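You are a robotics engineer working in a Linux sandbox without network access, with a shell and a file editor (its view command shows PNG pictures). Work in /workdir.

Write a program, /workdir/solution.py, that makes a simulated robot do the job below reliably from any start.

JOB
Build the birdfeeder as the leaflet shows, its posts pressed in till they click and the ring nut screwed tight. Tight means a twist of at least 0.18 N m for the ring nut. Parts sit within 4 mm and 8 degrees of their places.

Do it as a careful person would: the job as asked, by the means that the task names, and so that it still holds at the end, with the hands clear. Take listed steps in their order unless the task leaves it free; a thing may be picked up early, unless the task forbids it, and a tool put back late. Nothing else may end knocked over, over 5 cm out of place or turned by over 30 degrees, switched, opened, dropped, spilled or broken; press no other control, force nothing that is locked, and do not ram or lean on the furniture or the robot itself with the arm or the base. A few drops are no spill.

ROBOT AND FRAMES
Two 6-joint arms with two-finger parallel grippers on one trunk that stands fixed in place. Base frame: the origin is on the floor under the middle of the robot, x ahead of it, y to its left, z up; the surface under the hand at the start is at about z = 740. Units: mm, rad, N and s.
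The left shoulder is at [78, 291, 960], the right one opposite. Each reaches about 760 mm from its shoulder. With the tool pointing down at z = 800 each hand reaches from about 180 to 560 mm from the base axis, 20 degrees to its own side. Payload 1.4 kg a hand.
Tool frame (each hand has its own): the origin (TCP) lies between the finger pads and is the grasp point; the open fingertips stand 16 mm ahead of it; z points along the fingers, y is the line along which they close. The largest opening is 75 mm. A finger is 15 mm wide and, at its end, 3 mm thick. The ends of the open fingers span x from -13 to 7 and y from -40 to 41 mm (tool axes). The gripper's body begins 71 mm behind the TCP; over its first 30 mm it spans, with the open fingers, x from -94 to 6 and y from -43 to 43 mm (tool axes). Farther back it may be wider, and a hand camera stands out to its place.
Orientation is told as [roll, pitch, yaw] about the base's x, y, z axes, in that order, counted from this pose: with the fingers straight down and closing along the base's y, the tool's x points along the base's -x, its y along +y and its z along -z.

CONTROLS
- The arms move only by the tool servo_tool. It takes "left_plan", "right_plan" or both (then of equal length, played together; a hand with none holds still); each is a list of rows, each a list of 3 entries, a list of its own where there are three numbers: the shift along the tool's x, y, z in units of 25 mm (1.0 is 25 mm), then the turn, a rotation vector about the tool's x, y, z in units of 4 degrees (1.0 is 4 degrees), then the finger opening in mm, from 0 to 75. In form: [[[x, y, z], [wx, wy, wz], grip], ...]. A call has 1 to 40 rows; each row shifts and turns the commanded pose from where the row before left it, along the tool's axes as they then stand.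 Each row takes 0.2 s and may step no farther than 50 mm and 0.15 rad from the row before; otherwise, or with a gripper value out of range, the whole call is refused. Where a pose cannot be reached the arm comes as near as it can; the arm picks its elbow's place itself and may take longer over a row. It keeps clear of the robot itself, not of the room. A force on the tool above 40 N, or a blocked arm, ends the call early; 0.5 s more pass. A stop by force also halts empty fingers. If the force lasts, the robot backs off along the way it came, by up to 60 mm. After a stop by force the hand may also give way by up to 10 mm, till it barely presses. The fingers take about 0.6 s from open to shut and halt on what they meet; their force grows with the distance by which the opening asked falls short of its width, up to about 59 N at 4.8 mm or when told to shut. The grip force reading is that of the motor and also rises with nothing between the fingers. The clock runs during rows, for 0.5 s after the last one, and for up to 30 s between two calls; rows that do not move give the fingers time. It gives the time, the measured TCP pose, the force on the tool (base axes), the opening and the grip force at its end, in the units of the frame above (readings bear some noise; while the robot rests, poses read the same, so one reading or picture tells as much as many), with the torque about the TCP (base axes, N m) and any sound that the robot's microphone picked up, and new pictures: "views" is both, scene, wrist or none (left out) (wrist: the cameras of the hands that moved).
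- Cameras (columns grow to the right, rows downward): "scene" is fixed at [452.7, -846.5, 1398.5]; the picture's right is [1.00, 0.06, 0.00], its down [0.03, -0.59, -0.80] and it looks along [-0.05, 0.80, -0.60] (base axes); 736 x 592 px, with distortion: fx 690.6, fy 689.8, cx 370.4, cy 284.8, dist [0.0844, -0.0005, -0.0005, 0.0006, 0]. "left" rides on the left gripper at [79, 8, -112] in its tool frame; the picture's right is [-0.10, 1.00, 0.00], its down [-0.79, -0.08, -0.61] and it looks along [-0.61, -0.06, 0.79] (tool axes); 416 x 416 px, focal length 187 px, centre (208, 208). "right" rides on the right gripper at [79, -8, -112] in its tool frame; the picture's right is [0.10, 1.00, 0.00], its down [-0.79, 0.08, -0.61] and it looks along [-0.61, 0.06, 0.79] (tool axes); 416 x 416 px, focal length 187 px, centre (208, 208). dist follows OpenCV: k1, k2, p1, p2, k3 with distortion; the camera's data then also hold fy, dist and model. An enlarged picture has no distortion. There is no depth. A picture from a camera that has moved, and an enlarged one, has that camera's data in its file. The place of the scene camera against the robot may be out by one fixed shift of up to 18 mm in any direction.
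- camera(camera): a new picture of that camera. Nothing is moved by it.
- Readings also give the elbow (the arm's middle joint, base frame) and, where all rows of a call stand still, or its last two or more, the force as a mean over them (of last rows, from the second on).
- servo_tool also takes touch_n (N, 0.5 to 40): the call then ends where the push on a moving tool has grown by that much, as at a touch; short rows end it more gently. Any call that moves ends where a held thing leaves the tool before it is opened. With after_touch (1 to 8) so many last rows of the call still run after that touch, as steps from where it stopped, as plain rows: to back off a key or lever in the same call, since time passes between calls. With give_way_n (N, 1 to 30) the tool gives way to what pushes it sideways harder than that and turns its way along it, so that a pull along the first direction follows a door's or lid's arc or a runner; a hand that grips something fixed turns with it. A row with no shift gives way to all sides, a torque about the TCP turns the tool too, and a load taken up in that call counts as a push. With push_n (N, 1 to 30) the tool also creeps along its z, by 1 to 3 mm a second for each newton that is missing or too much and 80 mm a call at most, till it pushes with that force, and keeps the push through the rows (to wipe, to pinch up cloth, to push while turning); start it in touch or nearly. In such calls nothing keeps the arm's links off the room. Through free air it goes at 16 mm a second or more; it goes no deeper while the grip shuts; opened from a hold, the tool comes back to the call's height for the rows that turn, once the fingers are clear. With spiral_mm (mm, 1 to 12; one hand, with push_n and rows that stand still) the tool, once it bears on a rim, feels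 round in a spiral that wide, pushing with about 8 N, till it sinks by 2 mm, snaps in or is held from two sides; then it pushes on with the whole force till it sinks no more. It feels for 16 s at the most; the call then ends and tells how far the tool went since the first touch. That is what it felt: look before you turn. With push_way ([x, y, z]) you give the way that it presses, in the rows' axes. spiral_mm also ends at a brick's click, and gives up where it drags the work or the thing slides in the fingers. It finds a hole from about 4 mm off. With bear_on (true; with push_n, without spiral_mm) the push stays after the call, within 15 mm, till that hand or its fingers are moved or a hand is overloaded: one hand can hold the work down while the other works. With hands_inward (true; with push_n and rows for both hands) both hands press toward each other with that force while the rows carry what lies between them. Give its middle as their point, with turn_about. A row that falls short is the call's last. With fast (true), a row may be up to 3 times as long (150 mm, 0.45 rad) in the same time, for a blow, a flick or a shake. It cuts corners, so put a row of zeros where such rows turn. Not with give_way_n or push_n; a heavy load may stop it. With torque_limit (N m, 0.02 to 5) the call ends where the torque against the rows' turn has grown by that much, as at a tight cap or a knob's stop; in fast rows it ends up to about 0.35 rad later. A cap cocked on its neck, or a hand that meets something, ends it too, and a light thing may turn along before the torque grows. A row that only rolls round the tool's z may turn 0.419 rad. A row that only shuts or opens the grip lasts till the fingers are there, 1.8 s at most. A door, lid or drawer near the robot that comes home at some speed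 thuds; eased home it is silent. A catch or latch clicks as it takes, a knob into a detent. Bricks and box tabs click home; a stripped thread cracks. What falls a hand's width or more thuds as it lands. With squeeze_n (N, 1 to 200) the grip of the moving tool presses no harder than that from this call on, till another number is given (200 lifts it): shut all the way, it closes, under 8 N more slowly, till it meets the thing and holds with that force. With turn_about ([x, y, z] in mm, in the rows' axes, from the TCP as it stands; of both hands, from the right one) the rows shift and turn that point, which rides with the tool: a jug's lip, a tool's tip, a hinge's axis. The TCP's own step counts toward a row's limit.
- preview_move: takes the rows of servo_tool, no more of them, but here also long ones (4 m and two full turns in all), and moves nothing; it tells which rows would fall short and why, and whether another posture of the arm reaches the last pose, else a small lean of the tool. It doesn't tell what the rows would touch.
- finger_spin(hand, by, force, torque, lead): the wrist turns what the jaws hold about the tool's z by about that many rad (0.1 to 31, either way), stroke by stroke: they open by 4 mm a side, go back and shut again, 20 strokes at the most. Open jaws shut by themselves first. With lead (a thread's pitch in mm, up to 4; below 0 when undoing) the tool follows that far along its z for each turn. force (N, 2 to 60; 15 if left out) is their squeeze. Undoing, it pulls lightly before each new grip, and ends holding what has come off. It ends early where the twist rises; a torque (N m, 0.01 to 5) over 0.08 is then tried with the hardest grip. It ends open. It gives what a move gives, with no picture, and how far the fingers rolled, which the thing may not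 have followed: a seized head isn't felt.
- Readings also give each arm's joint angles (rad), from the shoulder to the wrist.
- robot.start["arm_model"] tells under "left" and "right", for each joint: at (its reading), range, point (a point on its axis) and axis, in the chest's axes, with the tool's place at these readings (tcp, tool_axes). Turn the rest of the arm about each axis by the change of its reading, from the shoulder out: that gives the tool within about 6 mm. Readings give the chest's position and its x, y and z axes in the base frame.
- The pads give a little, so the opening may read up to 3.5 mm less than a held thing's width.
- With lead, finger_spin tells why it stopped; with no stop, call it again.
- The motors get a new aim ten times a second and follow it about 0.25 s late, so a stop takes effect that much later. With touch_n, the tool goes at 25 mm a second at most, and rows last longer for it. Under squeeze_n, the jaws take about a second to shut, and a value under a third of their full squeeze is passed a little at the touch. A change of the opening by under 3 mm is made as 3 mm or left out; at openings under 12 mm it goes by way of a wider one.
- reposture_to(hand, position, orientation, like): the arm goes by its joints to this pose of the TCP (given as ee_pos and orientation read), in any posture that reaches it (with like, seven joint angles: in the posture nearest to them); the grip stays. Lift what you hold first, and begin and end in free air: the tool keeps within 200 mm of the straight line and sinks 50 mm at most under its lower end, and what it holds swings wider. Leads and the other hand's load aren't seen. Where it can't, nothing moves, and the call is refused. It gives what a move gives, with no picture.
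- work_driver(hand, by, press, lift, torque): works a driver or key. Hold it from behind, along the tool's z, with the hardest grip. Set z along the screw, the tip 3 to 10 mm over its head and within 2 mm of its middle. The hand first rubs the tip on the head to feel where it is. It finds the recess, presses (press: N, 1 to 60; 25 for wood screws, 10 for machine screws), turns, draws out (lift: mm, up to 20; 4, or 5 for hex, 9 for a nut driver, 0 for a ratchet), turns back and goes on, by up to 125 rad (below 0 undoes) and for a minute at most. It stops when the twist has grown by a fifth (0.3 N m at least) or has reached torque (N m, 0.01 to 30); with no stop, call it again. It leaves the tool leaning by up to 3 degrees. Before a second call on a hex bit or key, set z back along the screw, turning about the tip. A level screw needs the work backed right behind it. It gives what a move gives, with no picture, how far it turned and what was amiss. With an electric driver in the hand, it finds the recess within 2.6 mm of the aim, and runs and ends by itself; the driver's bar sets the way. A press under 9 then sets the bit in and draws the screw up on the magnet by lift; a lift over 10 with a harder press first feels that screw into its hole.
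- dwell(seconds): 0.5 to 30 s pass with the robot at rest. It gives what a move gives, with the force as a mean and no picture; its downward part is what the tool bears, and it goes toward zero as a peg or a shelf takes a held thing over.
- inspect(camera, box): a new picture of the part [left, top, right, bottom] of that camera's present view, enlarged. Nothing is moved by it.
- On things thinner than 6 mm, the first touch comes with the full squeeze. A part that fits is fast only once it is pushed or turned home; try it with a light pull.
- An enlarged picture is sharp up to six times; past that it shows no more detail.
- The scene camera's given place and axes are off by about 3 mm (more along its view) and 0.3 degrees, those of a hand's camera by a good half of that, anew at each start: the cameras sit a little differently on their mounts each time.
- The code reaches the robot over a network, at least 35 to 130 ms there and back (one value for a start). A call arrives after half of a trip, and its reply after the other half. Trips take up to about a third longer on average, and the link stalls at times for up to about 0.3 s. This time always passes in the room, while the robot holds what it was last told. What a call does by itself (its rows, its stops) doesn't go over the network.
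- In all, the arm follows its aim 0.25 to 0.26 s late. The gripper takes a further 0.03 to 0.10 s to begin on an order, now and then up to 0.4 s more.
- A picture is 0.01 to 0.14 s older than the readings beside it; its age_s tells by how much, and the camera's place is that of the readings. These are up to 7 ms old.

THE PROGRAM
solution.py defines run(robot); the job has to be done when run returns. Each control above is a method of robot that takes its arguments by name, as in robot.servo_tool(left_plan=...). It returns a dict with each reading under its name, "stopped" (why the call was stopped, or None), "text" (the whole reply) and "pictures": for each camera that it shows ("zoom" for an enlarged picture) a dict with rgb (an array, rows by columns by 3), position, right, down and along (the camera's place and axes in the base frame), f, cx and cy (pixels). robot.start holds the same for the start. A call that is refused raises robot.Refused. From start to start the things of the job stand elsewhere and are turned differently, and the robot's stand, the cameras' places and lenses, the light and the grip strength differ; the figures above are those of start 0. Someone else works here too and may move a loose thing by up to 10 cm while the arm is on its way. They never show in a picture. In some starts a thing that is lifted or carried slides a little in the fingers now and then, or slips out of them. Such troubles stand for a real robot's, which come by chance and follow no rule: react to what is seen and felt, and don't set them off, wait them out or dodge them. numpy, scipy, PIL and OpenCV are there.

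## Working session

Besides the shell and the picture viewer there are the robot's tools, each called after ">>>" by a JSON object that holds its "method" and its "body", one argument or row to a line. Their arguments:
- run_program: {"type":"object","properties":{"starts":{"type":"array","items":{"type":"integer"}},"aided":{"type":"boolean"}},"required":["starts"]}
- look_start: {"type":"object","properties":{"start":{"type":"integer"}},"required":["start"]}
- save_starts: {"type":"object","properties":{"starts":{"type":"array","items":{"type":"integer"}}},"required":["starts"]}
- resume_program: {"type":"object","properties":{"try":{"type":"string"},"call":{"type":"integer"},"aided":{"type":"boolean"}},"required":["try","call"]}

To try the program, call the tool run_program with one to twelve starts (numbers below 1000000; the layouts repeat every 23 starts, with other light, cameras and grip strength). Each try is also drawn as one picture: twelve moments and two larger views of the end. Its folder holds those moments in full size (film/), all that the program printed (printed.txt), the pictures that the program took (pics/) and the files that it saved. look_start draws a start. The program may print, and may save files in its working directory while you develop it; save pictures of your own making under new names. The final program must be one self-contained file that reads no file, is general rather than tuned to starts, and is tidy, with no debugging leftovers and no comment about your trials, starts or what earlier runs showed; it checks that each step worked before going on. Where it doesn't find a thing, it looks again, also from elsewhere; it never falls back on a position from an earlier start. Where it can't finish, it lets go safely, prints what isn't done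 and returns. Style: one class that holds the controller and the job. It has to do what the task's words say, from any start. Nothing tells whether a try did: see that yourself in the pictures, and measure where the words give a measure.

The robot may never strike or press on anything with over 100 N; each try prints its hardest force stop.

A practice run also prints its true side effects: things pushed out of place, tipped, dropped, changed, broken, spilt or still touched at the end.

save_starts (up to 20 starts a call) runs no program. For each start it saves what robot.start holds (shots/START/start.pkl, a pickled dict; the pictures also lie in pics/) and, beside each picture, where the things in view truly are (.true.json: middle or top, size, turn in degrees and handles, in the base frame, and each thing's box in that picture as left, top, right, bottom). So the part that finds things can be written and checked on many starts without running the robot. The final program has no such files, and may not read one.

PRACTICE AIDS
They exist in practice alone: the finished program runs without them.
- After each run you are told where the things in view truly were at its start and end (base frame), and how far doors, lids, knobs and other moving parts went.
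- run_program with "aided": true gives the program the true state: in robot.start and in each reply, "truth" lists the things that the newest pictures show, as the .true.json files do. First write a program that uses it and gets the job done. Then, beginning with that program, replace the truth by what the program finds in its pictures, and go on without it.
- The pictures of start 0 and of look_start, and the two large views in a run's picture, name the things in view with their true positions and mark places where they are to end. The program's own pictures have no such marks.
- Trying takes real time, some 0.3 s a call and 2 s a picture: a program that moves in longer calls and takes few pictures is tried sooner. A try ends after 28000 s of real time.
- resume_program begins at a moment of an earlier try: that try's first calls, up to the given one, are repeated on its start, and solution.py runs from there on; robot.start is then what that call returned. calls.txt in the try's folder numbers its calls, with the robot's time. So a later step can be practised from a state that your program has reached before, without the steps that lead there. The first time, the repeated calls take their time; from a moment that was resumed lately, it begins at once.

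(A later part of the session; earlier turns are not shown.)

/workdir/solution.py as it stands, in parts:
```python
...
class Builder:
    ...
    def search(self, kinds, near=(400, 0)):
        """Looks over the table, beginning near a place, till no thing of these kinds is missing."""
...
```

```bash
cd /workdir && cat src/f_job.py
```

```text
    # ------------------------------------------------------------ measuring parts

    def measure(self, arm, thing):
        """Finds anew, from close by, where a thing is that is to be taken. If it is gone from there, looks for it."""
        body, middle = thing.holder or thing, SHAPES[thing.kind].middle
        shape, parts = self.whole(body)
        view = self.look_at(arm, body.kind, [body.pose], 10)
        view = shadowless(view) if thing.kind == 'nut' else view
        aloft = self.on_feeder(thing) or raised(body.kind, body.pose)
        tilt = 5 if aloft else {'nut': 14, 'rack': 1}.get(body.kind, 2)
        found = locate([view], shape, body.pose if aloft else rested(body.kind, body.pose),
                       (8, 8, 3, tilt, tilt, max(tilt, 6)), self.screens(*parts), carry(inv(body.pose) @ thing.pose, middle), 12)
        if thing.kind == 'nut' and not aloft:
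            found = fit([view], shape, rested('nut', found.pose), (3, 3, 0.3, 0.3, 0.3, 3), self.screens(thing), 6)
        if found.quality > 0.55 and found.count > 25:
            self.move(body, found.pose)
            if body is not thing:
                body, found = thing, locate([view], SHAPES[thing.kind], thing.pose, (0.5, 0.5, 0.5, 2, 2, 1),
                                            self.screens(thing), np.zeros(3), 1)
        if found.quality < 0.5 and found.seen > 40:
            if thing.grip is None and (self.failures > 2 or not self.on_feeder(thing)):
                self.refind(body, arm)
            raise RuntimeError('the %s was not where it had been' % body.kind)

    def fit_feeder(self, view, spread, anchor, slide):
        """Fits the base, with the posts that are fast in it, to a view; slide is how many mm to search.
        For a load that goes on above the roof, it is the end of the rod that counts."""
        shape, parts = self.firm()
        loads = [(SHAPES[arm.load.kind], self.load_pose(arm)) for arm in self.arms if arm.load]
        found = locate([view], shape, self.base.pose, spread, self.screens(*parts) + loads, anchor, slide)
        if loads and shape.low[2] > RIM and slide < 10:
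            end = fit([view], ROD_END, found.pose, (0.4, 0.4, 0.1, 0.1, 0.1, 0.1), self.screens(self.base) + loads, 0, anchor)
            found.pose = end.pose if end.quality > 0.55 and end.count > 12 else found.pose
        return found

    def base_seen(self, arm, point):
        """Where this arm's camera has the base, with most care for a point in the base's frame."""
        points = np.array([(125 * i, 125 * j, 10) for i, j in CORNERS] + [point + (0, 0, 20)])
        found = self.fit_feeder(self.look(arm, carry(self.base.pose, points)), (10, 10, 4, 1.3, 1.3, 3), point, 18)
        if found.quality < 0.6 or found.count < 50:
            raise RuntimeError('the base was not where it had been')
        return found.pose

    def load_pose(self, arm):
        return self.tool(arm) @ inv(arm.load.grip)

    def close_up(self, arm, plan):
        """A picture of the load and of the guide below it."""
        points = np.vstack([carry(self.load_pose(plan.arm), np.vstack(hulls(SHAPES[plan.thing.kind]))),
                            carry(self.base.pose, plan.mouth - (0, 0, 20))])
        if plan.thing.kind == 'roof':
            points = np.vstack([points, carry(self.base.pose, [(90 * i, 90 * j, 0) for i, j in CORNERS])])
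        return self.look(arm, padded(points, 12))

    def fit_load(self, plan, view, start, spread, usual, reaches=NEAR):
        """Fits the load's pose in the tool's frame to a view. Where the quality falls short of the usual one,
        the load may have slid or swung between the fingers."""
        back, shape = inv(self.tool(plan.arm)), SHAPES[plan.thing.kind]
        view = Record(**{**vars(view), 'camera': back @ view.camera, 'balls': placed_balls(back, view.balls)})
        screens, anchor = [(other, back @ where) for other, where in self.standing()], plan.grip[:3, 3]

        def proof(found):
            return worth(found) * found.quality / (1 + norm(found.pivot - carry(start, anchor)) / 50)

        best = first = fit([view], shape, start, spread, screens, 0, anchor, reaches)
        for k in range(90):
            slide, swing, enough = (2.3 * k ** 0.5, 0.1, usual - 0.07) if k < 50 else (k % 7, 0.7, min(usual - 0.07, 0.62))
            if first.seen < 25 or best.quality > enough:
                break
            slid = (shift(slide * cos(2.4 * k), 0, slide * sin(2.4 * k)) @ about(1, swing * sin(1.7 * k)) @ start
                    @ about(2, radians(3 * spread[3]) * sin(2.9 * k)))
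            best = max(best, fit([view], shape, slid, spread, screens, 6, anchor, FAR), key=proof)
        best = best if proof(best) > 1.15 * proof(first) else first
        return best if best.quality > 0.5 and best.count > 15 else fit([], shape, start, spread, anchor=anchor)

    def squared(self, plan, load):
        """A pose of the load in the tool's frame, without what the flat pads don't allow. A round part may roll."""
        anchor = shift(*plan.grip[:3, 3])
        planned = inv(plan.grip) @ anchor
        step = gap(planned, load @ anchor)
        roll = about(2, step[3:] @ load[:3, 2] * (KINDS[plan.thing.kind].play > 1))
        return nudged(planned, step * (1, 0, 1, 0, 1, 0), planned[:3, 3]) @ inv(anchor) @ roll

    def note_grip(self, plan, grip):
        """Notes how the load is held. A round part needn't be turned back for having rolled."""
        if len(KINDS[plan.thing.kind].turns) == len(ROUND):
            plan.place = plan.place @ about(2, yaw_of(plan.thing.grip @ inv(grip)))
        plan.thing.grip = grip

    def side_view(self, plan):
        """The other hand's picture of the load, placed by the feeder in it, and the fit that places it."""
        view = self.close_up(self.other(plan.arm), plan)
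        view.camera = self.base.pose @ plan.eye
        found = self.fit_feeder(view, (1.5, 1.5, 1, 0.15, 0.15, 0.5), plan.mouth, 4)
        if found.quality < 0.5:
            found = self.fit_feeder(view, (5, 5, 3, 1, 1, 2), plan.mouth, 12)
        if found.quality < 0.45:
            raise RuntimeError('the feeder is not where it had been')
        plan.eye = inv(found.pose) @ view.camera
        view.camera = self.base.pose @ plan.eye
        return view, found

    def measure_load(self, plan):
        """Finds how the load stands to its place. Each hand's camera tells what lies across its line of sight."""
        arm, thing, play = plan.arm, plan.thing, KINDS[plan.thing.kind].play
        own, tool, start = self.close_up(arm, plan), self.tool(arm), self.squared(plan, inv(thing.grip))
        base = self.fit_feeder(own, (2.5, 2.5, 2, 0.2, 0.2, 0.5), plan.mouth, 5)
        if base.quality < (0.45 if base.count >= 20 else 0.7) or base.count < 6 or thing.kind == 'roof':
            if base.seen > 80 and thing.kind != 'roof':
                raise RuntimeError('the feeder is not where it had been')
            base = fit([], SHAPES['base'], self.base.pose, (6, 6, 4, 0.5, 0.5, 0.5), anchor=plan.mouth)
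        self.move(self.base, base.pose)
        spread, loose = (2.5, 0.3, 2.5, play, 2, play), (5, 5, 5, 1 + play, 3, 1 + play)
        held = self.fit_load(plan, own, start, spread, plan.usual[0], CLOSE if plan.gauged else NEAR)
        if plan.eye is None:
            if not plan.gauged or norm(gap(start, held.pose)[:3]) > 4:
                self.note_grip(plan, inv(held.pose))
            plan.usual[0] = max(held.quality, 0.7)
            return
        side, placing = self.side_view(plan)
        seen = self.fit_load(plan, side, start if plan.gauged else self.squared(plan, held.pose), loose, plan.usual[1])
        if not seen.count and (not held.count or not base.count):
            raise RuntimeError('the %s cannot be seen in the hand' % thing.kind)
        foot = (tool @ held.pose)[:3, 3]
        bias = np.diag(np.r_[[0.3] * 3, radians([play] * 3)] ** 2)
        of_base, of_eye = doubt_at(base, foot), doubt_at(placing, foot) + depth_doubt(side, foot, 3) + bias

        def joint(near, far):
            of_load, miss = doubt_at(near, foot, tool) + depth_doubt(own, foot, 1.5), gap(tool @ near.pose, tool @ far.pose)
            pull = np.linalg.solve(of_base + of_load + of_eye + doubt_at(far, foot, tool), miss) * bool(far.count)
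            return Record(base=nudged(base.pose, -of_base @ pull, foot), load=nudged(tool @ near.pose, of_load @ pull, foot),
                          value=1.3 * worth(near) / (worth(held) + 1) + worth(far) / (worth(seen) + 1) - pull @ miss / 30,
                          discord=pull @ miss, qualities=[max(near.quality, 0.7), max(far.quality, 0.7)])

        options = [joint(held, seen)]
        if options[0].discord > 8:
            ray = unit(held.pose[:3, 3] - arm.mount[:3, 3])
            options += [joint(self.fit_load(plan, own, self.squared(plan, pose), spread, 0, CLOSE), seen)
                        for pose in (start, seen.pose, inv(tool) @ options[0].load)]
            options += [joint(held, self.fit_load(plan, side, shift(*ray * depth) @ held.pose, loose, 0, CLOSE))
                        for depth in range(-6, 7, 2)]
        best = max(options, key=lambda option: option.value)
        self.move(self.base, best.base)
        self.note_grip(plan, inv(best.load) @ tool)
        plan.gauged, plan.usual = True, best.qualities
        if norm((thing.grip - plan.grip)[:3, 3]) > 20:
            raise RuntimeError('the %s cannot be seen in the hand' % thing.kind)

    def lookouts(self, plan, height):
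        """Poses of the other hand from which it sees the load from the side at this height, the best first."""
        arm, eye, kind = plan.arm, self.other(plan.arm), KINDS[plan.thing.kind]
        shape, where = SHAPES[plan.thing.kind], self.base.pose @ shift(z=height) @ plan.place
        tools = np.array([self.goal(plan, height) for height in (height, plan.release, kind.clear + 25)])
        if merit(arm.model, tools[:1], plan.width, self.obstacles())[0] == -np.inf:
            return []
        balls = arm_balls(arm.model, joints_for(arm.model, tools), hand_balls(arm.side, plan.width))
        own = unit(where[:3, 3] - (tools[0] @ arm.mount)[:3, 3])
        gazes = self.gazes(eye, where[:3, 3], (260, 310, 370, 440), range(-10, 80, 12), (-0.6, 0, 0.6), alone=True)
        steepness = 0.3 if plan.mouth[2] < POST_TOP else 0
        values, lens, others = np.zeros(len(gazes)), self.lens(eye), np.vstack(balls)
        for k, tool in enumerate(gazes):
            mine = arm_balls(eye.model, joints_for(eye.model, tool), hand_balls(eye.side, 75))
            room = (cdist(mine[:, :3], others[:, :3]) - mine[:, 3:] - others[:, 3]).min()
            view = Record(**{**vars(lens), 'camera': tool @ eye.mount}, balls=balls[0], rgb=np.zeros((PICTURE, PICTURE)))
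            ray = where[:3, 3] - view.camera[:3, 3]
            angle = norm(np.cross(unit(ray), own))
            if room > 25 and unit(ray)[2] < -steepness and angle > 0.4:
                seen = len(samples(view, shape, where, self.standing())[0])
                values[k] = min(room / 25 - 1, 1) * (seen > 20) * seen * angle * np.sqrt(np.hypot(*ray[:2])) / norm(ray)
        return gazes[np.argsort(-values)[:np.count_nonzero(values)]]

    def watch(self, plan, gazes):
        """Brings the other hand to the first of the poses from which it can make out the base."""
        eye = self.other(plan.arm)
        for tool in self.random.permutation(gazes[:20])[:3] if self.failures else gazes[:12:4]:
            try:
                self.travel(eye, tool)
                plan.eye = inv(self.base_seen(eye, plan.mouth)) @ self.lens(eye).camera
                return
            except RuntimeError:
                continue
        if len(gazes) and self.failures < 3:
            raise RuntimeError('the %s cannot be watched' % plan.thing.kind)
        self.park(eye)

    # ------------------------------------------------------------ taking and placing

    def plan(self, things, places, kind=None, bonus=0, without=(), arms=None):
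        """The best way to take one of the things and to bring it to one of the places in the base's frame."""
        best = Record(value=-np.inf, thing=None)
        for thing, arm in product(things, arms or self.arms):
            obstacles, ways = self.obstacles(None, thing, *without), ways_to_take(thing.kind, thing.pose, not kind)
            taking = pick_merits(arm.model, ways, thing.kind, thing.pose,
                                 obstacles if thing.grip is None else self.obstacles(arm, thing))
            good = np.flatnonzero(taking > -np.inf)
            if len(good) and len(places):
                placing, release = place_merits(arm.model, ways.grips[good], ways.widths[good],
                                                self.base.pose @ places, obstacles, kind)
                value = taking[good, None] + placing + bonus + self.whim((len(good), 1))
                i, j = np.unravel_index(value.argmax(), value.shape)
                if value[i, j] > best.value:
                    best = Record(value=value[i, j], thing=thing, arm=arm, pick=ways.picks[good[i]], place=places[j],
                                  grip=ways.grips[good[i]], width=ways.widths[good[i]], opening=ways.openings[good[i]],
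                                  release=release[i, j], relay=kind is None)
        return best

    def whim(self, size):
        """Chance values that grow with the setbacks, so that a way that failed isn't chosen again and again."""
        return 0.7 * self.failures * self.random.normal(size=size)

    def free_spots(self, thing, aloft=False):
        """Poses in the base's frame where the thing could lie as it lay, or be held upright in the air."""
        shape, rest = SHAPES[thing.kind], np.eye(4)
        if not aloft:
            rest = rested(thing.kind, thing.pose if thing.pose[2, 2] < 0.7 else rest)
        rest = shift(*-carry(rest, shape.middle) * (1, 1, aloft)) @ rest
        heights, ideal = ((150, 210), (340, 60)) if aloft else ((10,), (380, 250))
        spots = np.array(list(product(range(260, 561, 50), range(-520, 521, 65), TABLE + np.array(heights))))
        others = self.standing(thing) + [(SHAPES['base'], shift(-self.too_far()) @ self.base.pose)]
        room = np.min([distance(other, carry(inv(where), spots)) for other, where in others], 0)
        spots = spots[room > norm(carry(rest, np.vstack(hulls(shape)))[:, :2], axis=1).max() + 32]
        spots = spots[np.argsort(norm(np.abs(spots[:, :2]) - ideal, axis=1))[:16]] * (1, 1, aloft)
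        return (inv(self.base.pose) @ shift(*spots.T)[:, None] @ yaws(360, 30) @ rest).reshape(-1, 4, 4)

    def stopovers(self, thing, places, carrier):
        """Poses to which an arm may bring the thing so that it can be taken on to one of the places, and how well.
        A perch or a post that has fallen over is passed to the other hand in the air."""
        aloft, obstacles = fallen(thing), self.obstacles(None, thing)
        spots = self.free_spots(thing, aloft)
        ways, onward = ways_to_take(thing.kind, self.base.pose @ spots[0]), np.full(len(spots), -np.inf)
        for arm in [self.other(carrier)] if aloft else self.arms:
            placing = place_merits(arm.model, ways.grips, ways.widths, self.base.pose @ places, obstacles,
                                   thing.kind)[0].max(1) - ways.costs
            good = np.argsort(-placing)[:min(np.isfinite(placing).sum(), 40)]
            taking = place_merits(arm.model, ways.picks[good], ways.widths[good] + 5, self.base.pose @ spots, obstacles)[0]
            onward = np.maximum(onward, (taking + placing[good, None]).max(0, initial=-np.inf))
        good = np.argsort(-onward)[:np.isfinite(onward).sum()]
        return spots[good], onward[good]

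    def cramped(self, plan, tool):
        """Whether the arm would run into something with its tool at this pose."""
        arm = plan.arm
        balls = arm_balls(arm.model, joints_for(arm.model, tool)[None], hand_balls(arm.side, plan.width))
        return clearance(balls, self.obstacles(None, plan.thing))[0] < -4

    def approach(self, plan):
        """Brings the open fingers round the thing. Returns the pose that they were meant to reach."""
        arm, thing = plan.arm, plan.thing
        arm.opening = plan.opening
        planned = thing.pose @ plan.pick
        above = headroom(thing.kind, thing.pose, planned)
        self.travel(arm, shift(z=max(above + 15, HOVER)) @ planned)
        for attempt in range(5):
            self.measure(arm, thing)
            tool = thing.pose @ plan.pick
            if self.cramped(plan, tool) or thing.grip is None and norm(gap(planned, tool)[3:]) > 0.2:
                raise RuntimeError('the %s lies otherwise than it had seemed' % thing.kind)
            if attempt and norm((tool - self.tool(arm))[:2, 3]) < 1.5 + 0.5 * attempt:
                break
            if not attempt:
                self.reach(arm, shift(z=above + 9) @ tool, 12)
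            self.step(arm, shift(z=above) @ tool, 12 if attempt else 0, 0.9)
        if above > 16:
            self.step(arm, shift(z=8) @ tool)
        tips = carry(tool, [(7, 0, 16), (-6, 0, 16)])[:, 2].min()
        if tips < TABLE + 3:
            self.step(arm, shift(z=TABLE - 1 - tips) @ tool)
        for _ in range(3):
            if (self.tool(arm) - tool)[2, 3] > 1.2:
                self.step(arm, tool)
        return tool

    def grasp(self, plan):
        arm, thing = plan.arm, plan.thing
        tool = self.approach(plan)
        self.set_fingers(arm, 0, 12 if thing.kind == 'cup' else 200)
        self.play(arm, [arm.aim] * 2)
        if not self.holding(plan):
            thing.lost = thing.holder is None and thing.grip is None and not self.on_feeder(thing)
            raise RuntimeError('the %s was not gripped well' % thing.kind)
        thing.grip = plan.grip @ shift(*(inv(tool) @ self.tool(arm))[:3, 3] * (1, 0, 1))
        self.task, plan.source, thing.holder = plan, thing.holder, None
        arm.load, self.other(arm).load = thing, None
        thing.takes += 1

    def take(self, plan):
        arm = plan.arm
        self.park(self.other(arm))
        self.grasp(plan)
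        above = shift(z=HOVER + KINDS[plan.thing.kind].clear * self.on_feeder(plan.thing)) @ self.tool(arm)
        if self.glide(arm, shift(z=18) @ arm.aim, 6) or self.reach(arm, above) or not self.holding(plan):
            raise RuntimeError('the %s did not come up with the hand' % plan.thing.kind)

    def hand_over(self, plan):
        """Holds the load out, and takes it with the other hand."""
        giver, taker, thing = plan.arm, self.other(plan.arm), plan.thing
        self.park(taker)
        self.travel(giver, self.goal(plan, 0))
        thing.pose = self.load_pose(giver)
        onward = self.plan([thing], np.vstack(self.places(thing.kind)), thing.kind, arms=[taker])
        if not onward.thing:
            raise RuntimeError('the other hand cannot take the %s' % thing.kind)
        self.grasp(onward)
        self.set_fingers(giver, plan.width + 12)
        self.reach(giver, self.tool(giver) @ shift(z=-60), 10)

    def holding(self, plan):
        return max(plan.width - 4.5, 1) < self.width(plan.arm) < plan.width + 3

    def goal(self, plan, height):
        """The tool's pose with the load so high above its place."""
        return self.base.pose @ shift(z=height) @ plan.place @ plan.thing.grip

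    def offset(self, plan):
        """Where the load's foot is, from its place, in the base's axes."""
        return (inv(self.base.pose) @ self.load_pose(plan.arm) - plan.place)[:3, 3]

    def line_up(self, plan):
        """Brings the load over its guide, and the other hand to where it sees both from the side."""
        arm, kind = plan.arm, KINDS[plan.thing.kind]
        plan.mouth = carry(plan.place, (0, 0, SHAPES[plan.thing.kind].low[2] + kind.mouth))
        plan.eye, plan.gauged, plan.usual, plan.clicks = None, False, [0.95, 0.95], self.clicks
        self.park(self.other(arm))
        for height in (kind.mouth + 5, kind.clear + 50, kind.clear + 110):
            gazes = self.lookouts(plan, height)
            if len(gazes):
                break
        self.travel(arm, self.goal(plan, max(height * bool(len(gazes)), kind.clear + 20)))
        if not self.holding(plan):
            raise RuntimeError('the %s has left the hand' % plan.thing.kind)
        if plan.thing.kind != 'roof':
            self.move(self.base, self.base_seen(arm, plan.mouth))
        self.watch(plan, gazes)
        self.measure_load(plan)
        if self.cramped(plan, self.goal(plan, plan.release)):
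            raise RuntimeError('the %s has swung in the hand' % plan.thing.kind)
        if height > kind.clear + 20:
            plan.eye = None
        arm.free_height = self.goal(plan, kind.clear + 20)[2, 3]
        self.step(arm, self.goal(plan, kind.mouth + 9))
        self.measure_load(plan)

    def aim_at_mouth(self, plan, aside):
        """Brings the load, by sight, to just above the mouth of its guide, or so far aside from it."""
        for attempt in range(10):
            if not self.holding(plan):
                raise RuntimeError('the %s has left the hand' % plan.thing.kind)
            self.measure_load(plan)
            if norm((self.offset(plan) - aside)[:2]) < 0.8 + 0.15 * attempt:
                return
            goal = shift(*self.base.pose[:3, :3] @ aside) @ self.goal(plan, KINDS[plan.thing.kind].mouth + 2.5)
            self.step(plan.arm, goal, 12, 0.8)
        raise RuntimeError('the %s cannot be held over its place' % plan.thing.kind)

    def caught(self, plan):
        """Whether the load's seat has taken hold of it: it has clicked, or doesn't follow a light pull."""
        arm, start, height = plan.arm, plan.arm.read, self.offset(plan)[2]
        if self.clicks > plan.clicks or height > 4:
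            return self.clicks > plan.clicks
        self.glide(arm, shift(z=20) @ start, 10)
        stuck = self.offset(plan)[2] < height + 6
        if stuck:
            self.glide(arm, start, 10)
        return stuck

    def enter(self, plan):
        """Brings the load into the mouth of its guide. If it keeps meeting the edge, tries in a spiral round it."""
        arm, kind = plan.arm, KINDS[plan.thing.kind]
        self.step(arm, self.goal(plan, kind.mouth + 2.5))
        for misses in range(13):
            self.aim_at_mouth(plan, 0.85 * max(misses - 2, 0) ** 0.5 * np.array([cos(2.4 * misses), sin(2.4 * misses), 0]))
            aim = arm.aim
            self.glide(arm, shift(z=kind.inside - 2.5 - self.offset(plan)[2]) @ aim, 5, touch_n=8)
            if self.offset(plan)[2] < kind.inside or self.caught(plan):
                return
            self.play(arm, [shift(z=height) @ aim for height in (12, 12, 6, 0)])
        raise RuntimeError('the %s does not go in' % plan.thing.kind)

    def lower(self, plan):
        """Slides the load down its guide, to where it is let go, and rocks it where it catches.
        The roof is always rocked, so that its boss drops into the frame."""
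        arm, kind = plan.arm, plan.thing.kind
        lag = joints_for(arm.plain, arm.aim) - joints_for(arm.model, self.goal(plan, self.offset(plan)[2]))

        def aims(height, sway, turn):
            loads = np.array([shift(sway * sin(a), sway * sin(2 * a), height) @ plan.place @ about(2, turn * sin(a))
                              for a in np.linspace(0, 2 * pi, 13)])
            return links(arm.plain, joints_for(arm.model, self.base.pose @ loads @ plan.thing.grip) + lag)[3]

        def home():
            slack = 5 if kind == 'post' or attempt > 3 else 2
            return self.clicks > plan.clicks or self.offset(plan)[2] < plan.release + slack

        for attempt in range(6):
            self.glide(arm, aims(plan.release - 2 - 1.5 * attempt, 0, 0)[0], 6, touch_n=12)
            if kind == 'roof' or not home():
                self.play(arm, aims(self.offset(plan)[2] - 3, 0 if home() else 2 + attempt / 2,
                                    radians(KINDS[kind].play + 1)))
            if not self.holding(plan):
                break
            if home():
                return
        raise RuntimeError('the %s does not slide home' % kind)

    def press(self, plan):
        """Presses the load down till there has been a further click, and keeps the soft wrist from swerving."""
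        arm, start = plan.arm, plan.arm.aim
        for _ in range(9):
            step = winding(arm.model, self.joints(arm), self.load_pose(arm)[:3, 3], (0, 0, -4))
            step += self.lack(arm, self.goal(plan, self.offset(plan)[2])) * (0, 0, 0, 0.7, 0.7, 0.7)
            if self.clicks > plan.clicks or self.creep(arm, step):
                break
        self.glide(arm, start, 5)
        return self.clicks > plan.clicks

    def let_go(self, plan):
        arm, thing, kind = plan.arm, plan.thing, KINDS[plan.thing.kind]
        away = self.goal(plan, HOVER if plan.relay else kind.clear + 20)
        self.set_fingers(arm, max(plan.width + 7, 40 if plan.relay else kind.berth))
        self.play(arm, [arm.aim] * 2)
        arm.load, thing.grip, thing.pose = None, None, self.base.pose @ plan.place
        thing.holder = None if plan.relay else self.base
        self.reach(arm, away, 12)

    def glances(self, plan, shape):
        """Pictures of a part in its seat: from where the hands are, then from elsewhere."""
        thing, corners = plan.thing, np.vstack(hulls(shape))
        yield self.look(plan.arm, padded(carry(thing.pose, corners), 14))
        if plan.eye is not None:
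            view = self.look(self.other(plan.arm), padded(carry(thing.pose, corners), 14))
            yield Record(**{**vars(view), 'camera': self.base.pose @ plan.eye})
        for arm in plan.arm, self.other(plan.arm):
            self.park(self.other(arm))
            if self.face(arm, carry(thing.pose, (0, 0, shape.high[2] + 8)), (240, 290, 340), 10):
                if thing.kind != 'roof':
                    self.move(self.base, self.base_seen(arm, plan.place[:3, 3]))
                yield self.look(arm, padded(carry(thing.pose, corners), 14))

    def confirm(self, plan):
        """Makes sure that a part that was let go sits in its place. If it sits askew, or is a post
        that hasn't clicked, it is noted as loose, to be taken again."""
        thing, sights = plan.thing, []
        shape = BARREL if thing.kind == 'nut' else SHAPES[thing.kind]
        for view in self.glances(plan, shape):
            tight, wide = (locate([view], shape, thing.pose, spread, self.standing(thing), shape.middle, slide)
                           for spread, slide in (((2, 2, 2, 1, 1, 1), 3), ((8, 8, 8, 8, 8, 8), 15)))
            found = wide if worth(wide) > 1.3 * worth(tight) else tight
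            found.home = (thing.kind != 'post' and norm(found.pivot - carry(thing.pose, shape.middle)) < 6
                          and norm(gap(thing.pose, found.pose)[3:]) < radians(3.5))
            if found.quality > 0.6 and found.count >= 15:
                if found.home and found.quality > 0.73:
                    return
                sights.append(found)
        best = max(sights, key=lambda sight: sight.quality, default=None)
        if not best and self.strayed(thing):
            raise RuntimeError('the %s did not stay in its place' % thing.kind)
        if best and not best.home and thing.takes < 5 and not KINDS[thing.kind].drop:
            thing.pose, thing.holder = best.pose, None
            if self.plan([thing], plan.place @ KINDS[thing.kind].turns, thing.kind).thing:
                raise RuntimeError('the %s does not sit well' % thing.kind)
            thing.pose, thing.holder = self.base.pose @ plan.place, self.base
        if not best or not best.home:
            self.flaws.append('a %s may not sit well in its place' % thing.kind)

    def set_down(self, plan):
        """Lays the load on the table."""
        self.travel(plan.arm, self.goal(plan, HOVER))
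        self.reach(plan.arm, self.goal(plan, 14), 12)
        self.step(plan.arm, self.goal(plan, 6))
        self.step(plan.arm, self.goal(plan, 0))
        self.let_go(plan)
```

```bash
cd /workdir && cat src/g_nut.py src/h_main.py
```

```text
    # ------------------------------------------------------------ screwing the nut

    def nut_height(self, arm, nut):
        """Finds anew where the feeder's top is, and how high the nut stands above the washer.
        Returns None if the nut doesn't show upright on the rod."""
        seat = np.array([0, 0, WASHER_TOP])
        view = self.look(arm, carry(self.base.pose, [seat + (30 * i, 30 * j, z) for i, j in CORNERS for z in (-40, 25)]))
        found = self.fit_feeder(view, (4, 4, 2, 0.7, 0.7, 3), seat, 8)
        if found.quality < 0.4:
            raise RuntimeError('the roof cannot be made out')
        self.move(self.base, found.pose)
        found = max((locate([view], BARREL, self.base.pose @ shift(z=WASHER_TOP + height), (1, 1, 2, 1, 1, 0.1),
                            [], np.zeros(3), 1) for height in (0, 3, 6)), key=worth)
        if found.quality < 0.45:
            return None
        nut.pose = found.pose
        return (inv(self.base.pose) @ nut.pose)[2, 3] - WASHER_TOP

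    def follow(self, arm, joints, **options):
        return self.play(arm, links(arm.plain, np.array(joints))[3], **options)

    def twist(self, arm):
        return self.reading[arm.name + '_torque'][2]

    def rehearse(self, arm, joints):
        """Makes a stroke with open fingers. Returns, along it, the joints' lag and the twist that friction feigns."""
        lags, twists = [np.zeros(6)], []
        for aim in joints:
            self.follow(arm, [aim + lags[-1]])
            lags.append(aim + lags[-1] - self.joints(arm))
            twists.append(self.twist(arm))
        return np.array(lags[1:]), np.array(twists)

    def tighten(self, arm, aims, twists):
        """Turns on step by step with the hardest grip. Returns whether the twist was reached."""
        self.set_fingers(arm, 0)
        felt = [0]
        for aim, friction in zip(aims, twists):
            if self.width(arm) < 3:
                break
            self.follow(arm, [aim])
            felt.append(self.twist(arm) - friction)
            if min(felt[-2:]) > TWIST:
                return True
        return False

    def screw(self, nut):
        """Screws the nut down and tight, stroke by stroke. The strokes keep their axis, lest they drag the feeder
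        along, unless the fingers miss the ring. After setbacks, a nut that may sit cocked is given a few light
        strokes to right it."""
        foot = carry(self.base.pose, (0, 0, WASHER_TOP))
        (_, tools), arm = max(((widest_stroke(arm.model, foot, self.obstacles(None, nut)), arm) for arm in self.arms),
                              key=lambda option: option[0][0])
        self.park(self.other(arm))
        arm.opening = STROKE_OPENING
        self.travel(arm, shift(*foot + (0, 0, 40)) @ tools[0])
        self.move(self.base, self.base_seen(arm, np.array([0, 0, WASHER_TOP])))
        self.reach(arm, shift(*nut.pose[:3, 3] + (0, 0, 3)) @ tools[0], 12)
        self.nut_height(arm, nut)
        axis = nut.pose[:3, 3].copy()
        joints = joints_for(arm.model, shift(*axis) @ tools)
        lags, twists = self.rehearse(arm, joints)
        newton = np.array([winding(arm.model, aim, axis, (0, 0, -1)) for aim in joints])
        tight, snug, blind, before, slack = False, False, 0, np.inf, 6
        for _ in range(45):
            self.set_fingers(arm, STROKE_OPENING)
            self.follow(arm, joints[norm((joints - self.joints(arm)) * LEVERS, axis=1).argmin()::-1])
            height = self.nut_height(arm, nut)
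            blind = blind + 1 if height is None else 0
            if tight or blind > (4 if self.failures > 1 else 1):
                break
            miss = nut.pose[:3, 3] - axis
            axis += miss * np.r_[[1 - slack / max(norm(miss[:2]), 6)] * 2, 1]
            if norm((axis - foot)[:2]) > 18:
                raise RuntimeError('the feeder has slid')
            joints = joints_for(arm.model, shift(*axis) @ tools)
            self.follow(arm, (joints + lags)[:2])
            self.set_fingers(arm, 0, 15)
            if not blind and height < (1.5 if snug or height > before - 0.15 else 0.2):
                tight = self.tighten(arm, (joints + lags + 7 * newton)[2:], twists[2:])
                self.glide(arm, arm.read, 5)
            else:
                snug = self.follow(arm, (joints + lags + 2 * newton)[2:], torque_limit=0.25)
            before, slack = before if blind else height, 6 if self.width(arm) > 3 else 0
        self.reach(arm, shift(z=45) @ self.tool(arm), 12)
        if blind:
            raise RuntimeError('the nut cannot be seen on the rod')
        if not tight or height > 1.2:
            raise RuntimeError('the nut is not screwed down tight')

    # ------------------------------------------------------------ the whole job

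    def detour(self, thing, places, least=-np.inf):
        """The best way to bring a thing to where it can be taken on to the places with more than the least merit.
        A perch that stands on its head is only tipped over."""
        relays = []
        if thing.pose[2, 2] < -0.9:
            tipped = shift(z=16) @ thing.pose @ shift(z=36) @ about(0, radians([-40, 40])) @ shift(z=-36)
            return self.plan([thing], inv(self.base.pose) @ tipped)
        for arm in self.arms:
            spots, onward = self.stopovers(thing, places, arm)
            count = min((onward > least).sum(), 150 if fallen(thing) else 40)
            relays.append(self.plan([thing], spots[:count], bonus=onward[:count], arms=[arm]))
        return max(relays, key=lambda plan: plan.value)

    def eased(self, plan):
        """The plan or, if it would stretch the arm out, a detour after which the part can be gripped better."""
        thing, elbow = plan.thing, joints_for(plan.arm.model, self.base.pose @ plan.place @ plan.grip)[2]
        if elbow < 0.68 and thing.holder is None and thing.takes < 2:
            detour = self.detour(thing, plan.place @ KINDS[thing.kind].turns, plan.value + 4)
            return detour if detour.thing else plan
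        return plan

    def choose(self, kind):
        """What to do next with a part of this kind. The far and the awkward seats are filled first, and a part
        is kept back for a seat that it can only be taken to once the other parts are out of the way.
        A part that has fallen over goes first, while there is a choice of seats."""
        loose, places = [thing for thing in self.all_of(kind) if thing.holder is not self.base], self.places(kind)
        urgent = [thing for thing in loose if fallen(thing)]
        askew = [thing for thing in loose if self.on_feeder(thing)]
        plans = [self.plan(askew or urgent or loose, turns, kind) for turns in places]
        kept = [self.plan(loose, turns, kind, without=loose).thing
                for turns, plan in zip(places, plans) if not plan.thing and not urgent + askew]
        free = [thing for thing in loose if not any(thing is other for other in kept)]
        for options in [self.plan(free, turns, kind) for turns in places if len(free) < len(loose)], plans:
            if any(plan.thing for plan in options):
                return self.eased(min((plan for plan in options if plan.thing),
                                      key=lambda plan: plan.value - 0.05 * (self.base.pose @ plan.place)[0, 3]))
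        for thing in askew or urgent or [thing for thing in loose if thing.holder is None]:
            detour = self.detour(thing, np.vstack(places))
            if detour.thing:
                return detour
        for thing in loose:
            thing.lost = thing.holder is None
        raise RuntimeError('the %s cannot be brought to its place' % kind)

    def redirect(self, plan, places, kind=None, bonus=0):
        """Sends the load to the best of the places, now that it is known how it lies in the fingers."""
        value, release = place_merits(plan.arm.model, plan.thing.grip[None], np.array([plan.width]),
                                      self.base.pose @ places, self.obstacles(), kind)
        value = value[0] + bonus + self.whim(len(places))
        if np.isfinite(value).any():
            plan.place, plan.release, plan.relay = places[value.argmax()], release[0, value.argmax()], kind is None
        return np.isfinite(value).any()

    def replan(self, plan, kind):
        """Chooses anew where the load is to go: to a seat if it is of this kind or, if that keeps failing,
        to where it can be taken afresh. A pane cannot be laid down."""
        if plan.thing.kind == kind:
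            places = np.vstack(self.places(kind))
            if (self.failures < 4 or kind == 'pane') and self.redirect(plan, places, kind) or kind == 'pane':
                return
            spots, onward = self.stopovers(plan.thing, places, plan.arm)
            if self.redirect(plan, spots, bonus=onward):
                return
        self.redirect(plan, self.free_spots(plan.thing))

    def put_in(self, plan):
        """Brings the load into its seat; a cup needs no pushing. What slips out over its seat may fall into it."""
        kind = plan.thing.kind
        try:
            self.line_up(plan)
            self.enter(plan)
            if kind != 'cup':
                self.lower(plan)
            if kind == 'post' and not any(self.press(plan) for _ in range(2)):
                plan.thing.grip = plan.grip
                raise RuntimeError('the post does not click')
        except RuntimeError:
            if norm(self.offset(plan)[:2]) > 40 or self.holding(plan) and not self.caught(plan):
                raise
        self.let_go(plan)
        if kind != 'post' or self.clicks == plan.clicks:
            self.confirm(plan)

    def in_the_way(self, way):
        """The things that the feeder would meet if it were shifted so."""
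        def room(thing, share):
            balls = placed_balls(inv(shift(*share * way) @ self.base.pose) @ thing.pose, balls_of(SHAPES[thing.kind]))
            return (distance(SHAPES['base'], balls[:, :3]) - balls[:, 3]).min()

        return [thing for thing in self.things[1:] if thing.holder is None and not thing.lost
                and min(room(thing, share) for share in (0.3, 0.65, 1)) < min(room(thing, 0) - 1, 6)]

    def rim_grip(self, way):
        """The best arm and grip on the base's rim for shifting the feeder so."""
        tools = self.base.pose @ RIM_GRIPS
        ends = (tools, self.obstacles()), (shift(*way) @ tools, self.obstacles(None, *self.whole(self.base)[1]))
        value = np.array([np.min([merit(arm.model, shift(z=height) @ end, RIM_OPENING, obstacles)
                                  for end, obstacles in ends for height in (0, 25, HOVER)], 0) for arm in self.arms])
        value += self.whim(len(tools)) - np.abs(np.cross((tools - self.base.pose)[:, :3, 3], unit(way))[:, 2]) / 20
        if not np.isfinite(value).any():
            raise RuntimeError('the rim of the base cannot be reached')
        arm, grip = np.unravel_index(value.argmax(), value.shape)
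        return self.arms[arm], RIM_GRIPS[grip]

    def draw(self, way):
        """Shifts the feeder over the table by its rim."""
        arm, grip = self.rim_grip(way)
        self.park(self.other(arm))
        arm.opening = RIM_OPENING
        self.travel(arm, self.base.pose @ shift(z=HOVER) @ grip)
        self.move(self.base, self.base_seen(arm, grip[:3, 3]))
        for height in (18, 0):
            self.step(arm, self.base.pose @ shift(z=height) @ grip)
        self.set_fingers(arm, 0, 30)
        self.play(arm, [arm.aim] * 2)
        if not 11 < self.width(arm) < 19:
            raise RuntimeError('the rim of the base was not gripped well')
        start = self.tool(arm)
        self.glide(arm, shift(*way) @ arm.aim, 4)
        self.move(self.base, shift(*(self.tool(arm) - start)[:2, 3]) @ self.base.pose)
        self.set_fingers(arm, RIM_OPENING)
        self.reach(arm, shift(z=HOVER) @ self.tool(arm), 12)
        self.find_base(arm)

    def draw_nearer(self, urgent):
        """Draws the feeder toward the robot if there is room. If it is urgent, parts in the way are laid aside."""
        ways = [np.array([-share * self.too_far(), aside, 0])
                for share in (1, 0.8, 0.6) for aside in (0, -15, 15, -30, 30)]
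        way = min(ways, key=lambda way: sum(1 if thing.kind in KINDS else 9 for thing in self.in_the_way(way)))
        for thing in self.in_the_way(way):
            plan = urgent and thing.kind in KINDS and self.plan([thing], self.free_spots(thing))
            if not plan or not plan.thing:
                return
            self.take(plan)
            self.set_down(plan)
        self.draw(way)

    def install(self, kind):
        """Takes a part of this kind and brings it to its seat, or to where it can be taken better."""
        if not self.places(kind):
            return
        if self.failures:
            self.find_base(self.free_arm(self.base.pose[:3, 3]))
        if any(arm.load for arm in self.arms):
            self.replan(self.task, kind)
        else:
            lost = [thing for thing in self.things if thing.lost]
            if not self.search(['base', 'rack', kind], lost[0].pose[:2, 3] if lost else (400, 0)):
                raise RuntimeError('a %s cannot be found' % kind)
            if self.too_far() and self.failures < 4:
                self.draw_nearer(kind == 'perch')
            self.task = self.choose(kind)
            self.take(self.task)
        aloft = carry(self.task.place, SHAPES[self.task.thing.kind].middle)[2] > 100
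        (self.put_in if not self.task.relay else self.hand_over if aloft else self.set_down)(self.task)

    def fill(self, kind):
        """Fills all the seats for this kind of part."""
        for _ in range(2 * len(seats(kind)) + 5):
            if not self.places(kind):
                return
            self.persist(self.install, kind)
        raise GivenUp()

    def fasten(self):
        """Screws the nut tight. After setbacks, first makes sure of the feeder and that the nut is still on it."""
        if self.failures:
            self.find_base(self.free_arm(self.base.pose[:3, 3]))
        if self.failures > 1 and self.all_of('nut'):
            self.strayed(self.all_of('nut')[0])
        self.fill('nut')
        self.screw(self.all_of('nut')[0])

    def withdraw(self):
        """Lays down what a hand still holds, if need be right below it, and brings both hands clear."""
        plan = self.task
        if any(arm.load for arm in self.arms):
            if self.failures < 3 and self.redirect(plan, self.free_spots(plan.thing)):
                self.park(self.other(plan.arm))
                self.set_down(plan)
            else:
                self.reach(plan.arm, rested(plan.thing.kind, self.load_pose(plan.arm)) @ plan.thing.grip, 6, touch_n=10)
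                plan.place, plan.relay = inv(self.base.pose) @ self.load_pose(plan.arm), True
                self.let_go(plan)
        for arm in self.arms:
            self.park(arm)

    def recover(self):
        """Brings the hands into free air after a step has failed, and notes a load that is gone.
        What slips out right above its slot in the rack is first looked for there."""
        for arm in self.arms:
            thing = arm.load
            if thing and not self.holding(self.task):
                if self.task.source and norm((self.load_pose(arm) - thing.pose)[:2, 3]) < 15:
                    thing.holder = self.task.source
                else:
                    thing.pose, thing.lost = rested(thing.kind, self.load_pose(arm)), True
                thing.grip = arm.load = None
            elif thing and norm((thing.grip - self.task.grip)[:3, 3]) > 12:
                thing.grip = self.task.grip
            if not arm.load and arm.opening < 1 < self.width(arm):
                self.set_fingers(arm, opening_for(self.width(arm)))
            rise = arm.free_height - self.tool(arm)[2, 3]
            if rise > 10:
                self.reach(arm, shift(z=rise) @ self.tool(arm), 10, touch_n=20)

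    def persist(self, step, *arguments):
        """Tries a step till it works, and gives up after several setbacks."""
        troubles = RuntimeError, ValueError, IndexError, cv2.error, self.robot.Refused
        for self.failures in range(7):
            try:
                return step(*arguments)
            except troubles as trouble:
                print('Setback: %s.' % trouble)
                with suppress(*troubles):
                    self.recover()
        raise GivenUp()

    def build(self):
        try:
            self.persist(self.survey)
            for kind in KINDS:
                self.fill(kind)
            self.persist(self.fasten)
        except GivenUp:
            self.flaws += ['%d of the parts "%s" not put in' % (len(self.places(kind)), kind)
                           for kind in KINDS if self.places(kind)] if self.all_of('base') else ['nothing is built']
            self.flaws.append('the ring nut is not screwed tight')
        try:
            self.persist(self.withdraw)
        except GivenUp:
            self.flaws.append('the hands are not drawn back')
        print('Not done: %s.' % '; '.join(self.flaws) if self.flaws else 'The birdfeeder is built.')


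def run(robot):
    Builder(robot).build()
```

```bash
cd /workdir && python3 - <<'E'
import ast,re,collections
s=open('solution.py').read()
t=ast.parse(s)
names=[]
for n in ast.walk(t):
    if isinstance(n,(ast.FunctionDef,ast.ClassDef)): names.append(n.name)
for n in t.body:
    if isinstance(n,ast.Assign):
        for x in ast.walk(n):
            if isinstance(x,ast.Name) and isinstance(x.ctx,ast.Store): names.append(x.id)
    if isinstance(n,(ast.Import,ast.ImportFrom)):
        names+= [a.asname or a.name for a in n.names]
for n in sorted(set(names)):
    if len(re.findall(r'\b%s\b'%n,s))<2: print('unused',n)
print(collections.Counter(len(l)>120 for l in s.splitlines()), max(len(l) for l in s.splitlines()))
for i,l in enumerate(s.splitlines(),1):
    if len(l)>120: print(i,len(l),l.strip()[:100])
print([ (i,l.strip()) for i,l in enumerate(s.splitlines(),1) if re.search(r'truth|open\(|imwrite|pickle|print\(|trial|start \d|run \d',l)])
E
python3 -m pyflakes solution.py 2>&1 | head
```

```text
unused __init__
Counter({False: 2352, True: 14}) 129
440 123 return [yaws(180, 10)] + [yaws(180, 10) @ shift(z=6) @ about(0, roll) @ shift(z=-36) for roll in (-1
936 123 tools = about(0, np.arcsin(across[2] * sloping)) @ pad_poses(min(way.depth, point[2] - floor - 0.8),
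942 126 return Record(picks=picks.reshape(-1, 4, 4), grips=grips.reshape(-1, 4, 4), widths=widths, openings=
1382 121 sunk = dropped and clearance(placed_balls(result.pose, balls_of(shape) * (1, 1, 1, 0)), self.standin
1577 129 (8, 8, 3, tilt, tilt, max(tilt, 6)), self.screens(*parts), carry(inv(body.pose) @ thing.pose, middle
1597 126 end = fit([view], ROD_END, found.pose, (0.4, 0.4, 0.1, 0.1, 0.1, 0.1), self.screens(self.base) + loa
1632 123 slide, swing, enough = (2.3 * k ** 0.5, 0.1, usual - 0.07) if k < 50 else (k % 7, 0.7, min(usual - 0
1694 124 of_load, miss = doubt_at(near, foot, tool) + depth_doubt(own, foot, 1.5), gap(tool @ near.pose, tool
1696 125 return Record(base=nudged(base.pose, -of_base @ pull, foot), load=nudged(tool @ near.pose, of_load @
1697 122 value=1.3 * worth(near) / (worth(held) + 1) + worth(far) / (worth(seen) + 1) - pull @ miss / 30,
1729 121 view = Record(**{**vars(lens), 'camera': tool @ eye.mount}, balls=balls[0], rgb=np.zeros((PICTURE, P
1800 123 taking = place_merits(arm.model, ways.picks[good], ways.widths[good] + 5, self.base.pose @ spots, ob
1936 123 self.aim_at_mouth(plan, 0.85 * max(misses - 2, 0) ** 0.5 * np.array([cos(2.4 * misses), sin(2.4 * mi
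2044 121 view = self.look(arm, carry(self.base.pose, [seat + (30 * i, 30 * j, z) for i, j in CORNERS for z in
[(2343, "print('Setback: %s.' % trouble)"), (2362, "print('Not done: %s.' % '; '.join(self.flaws) if self.flaws else 'The birdfeeder is built.')")]
python3.13: No module named pyflakes
```

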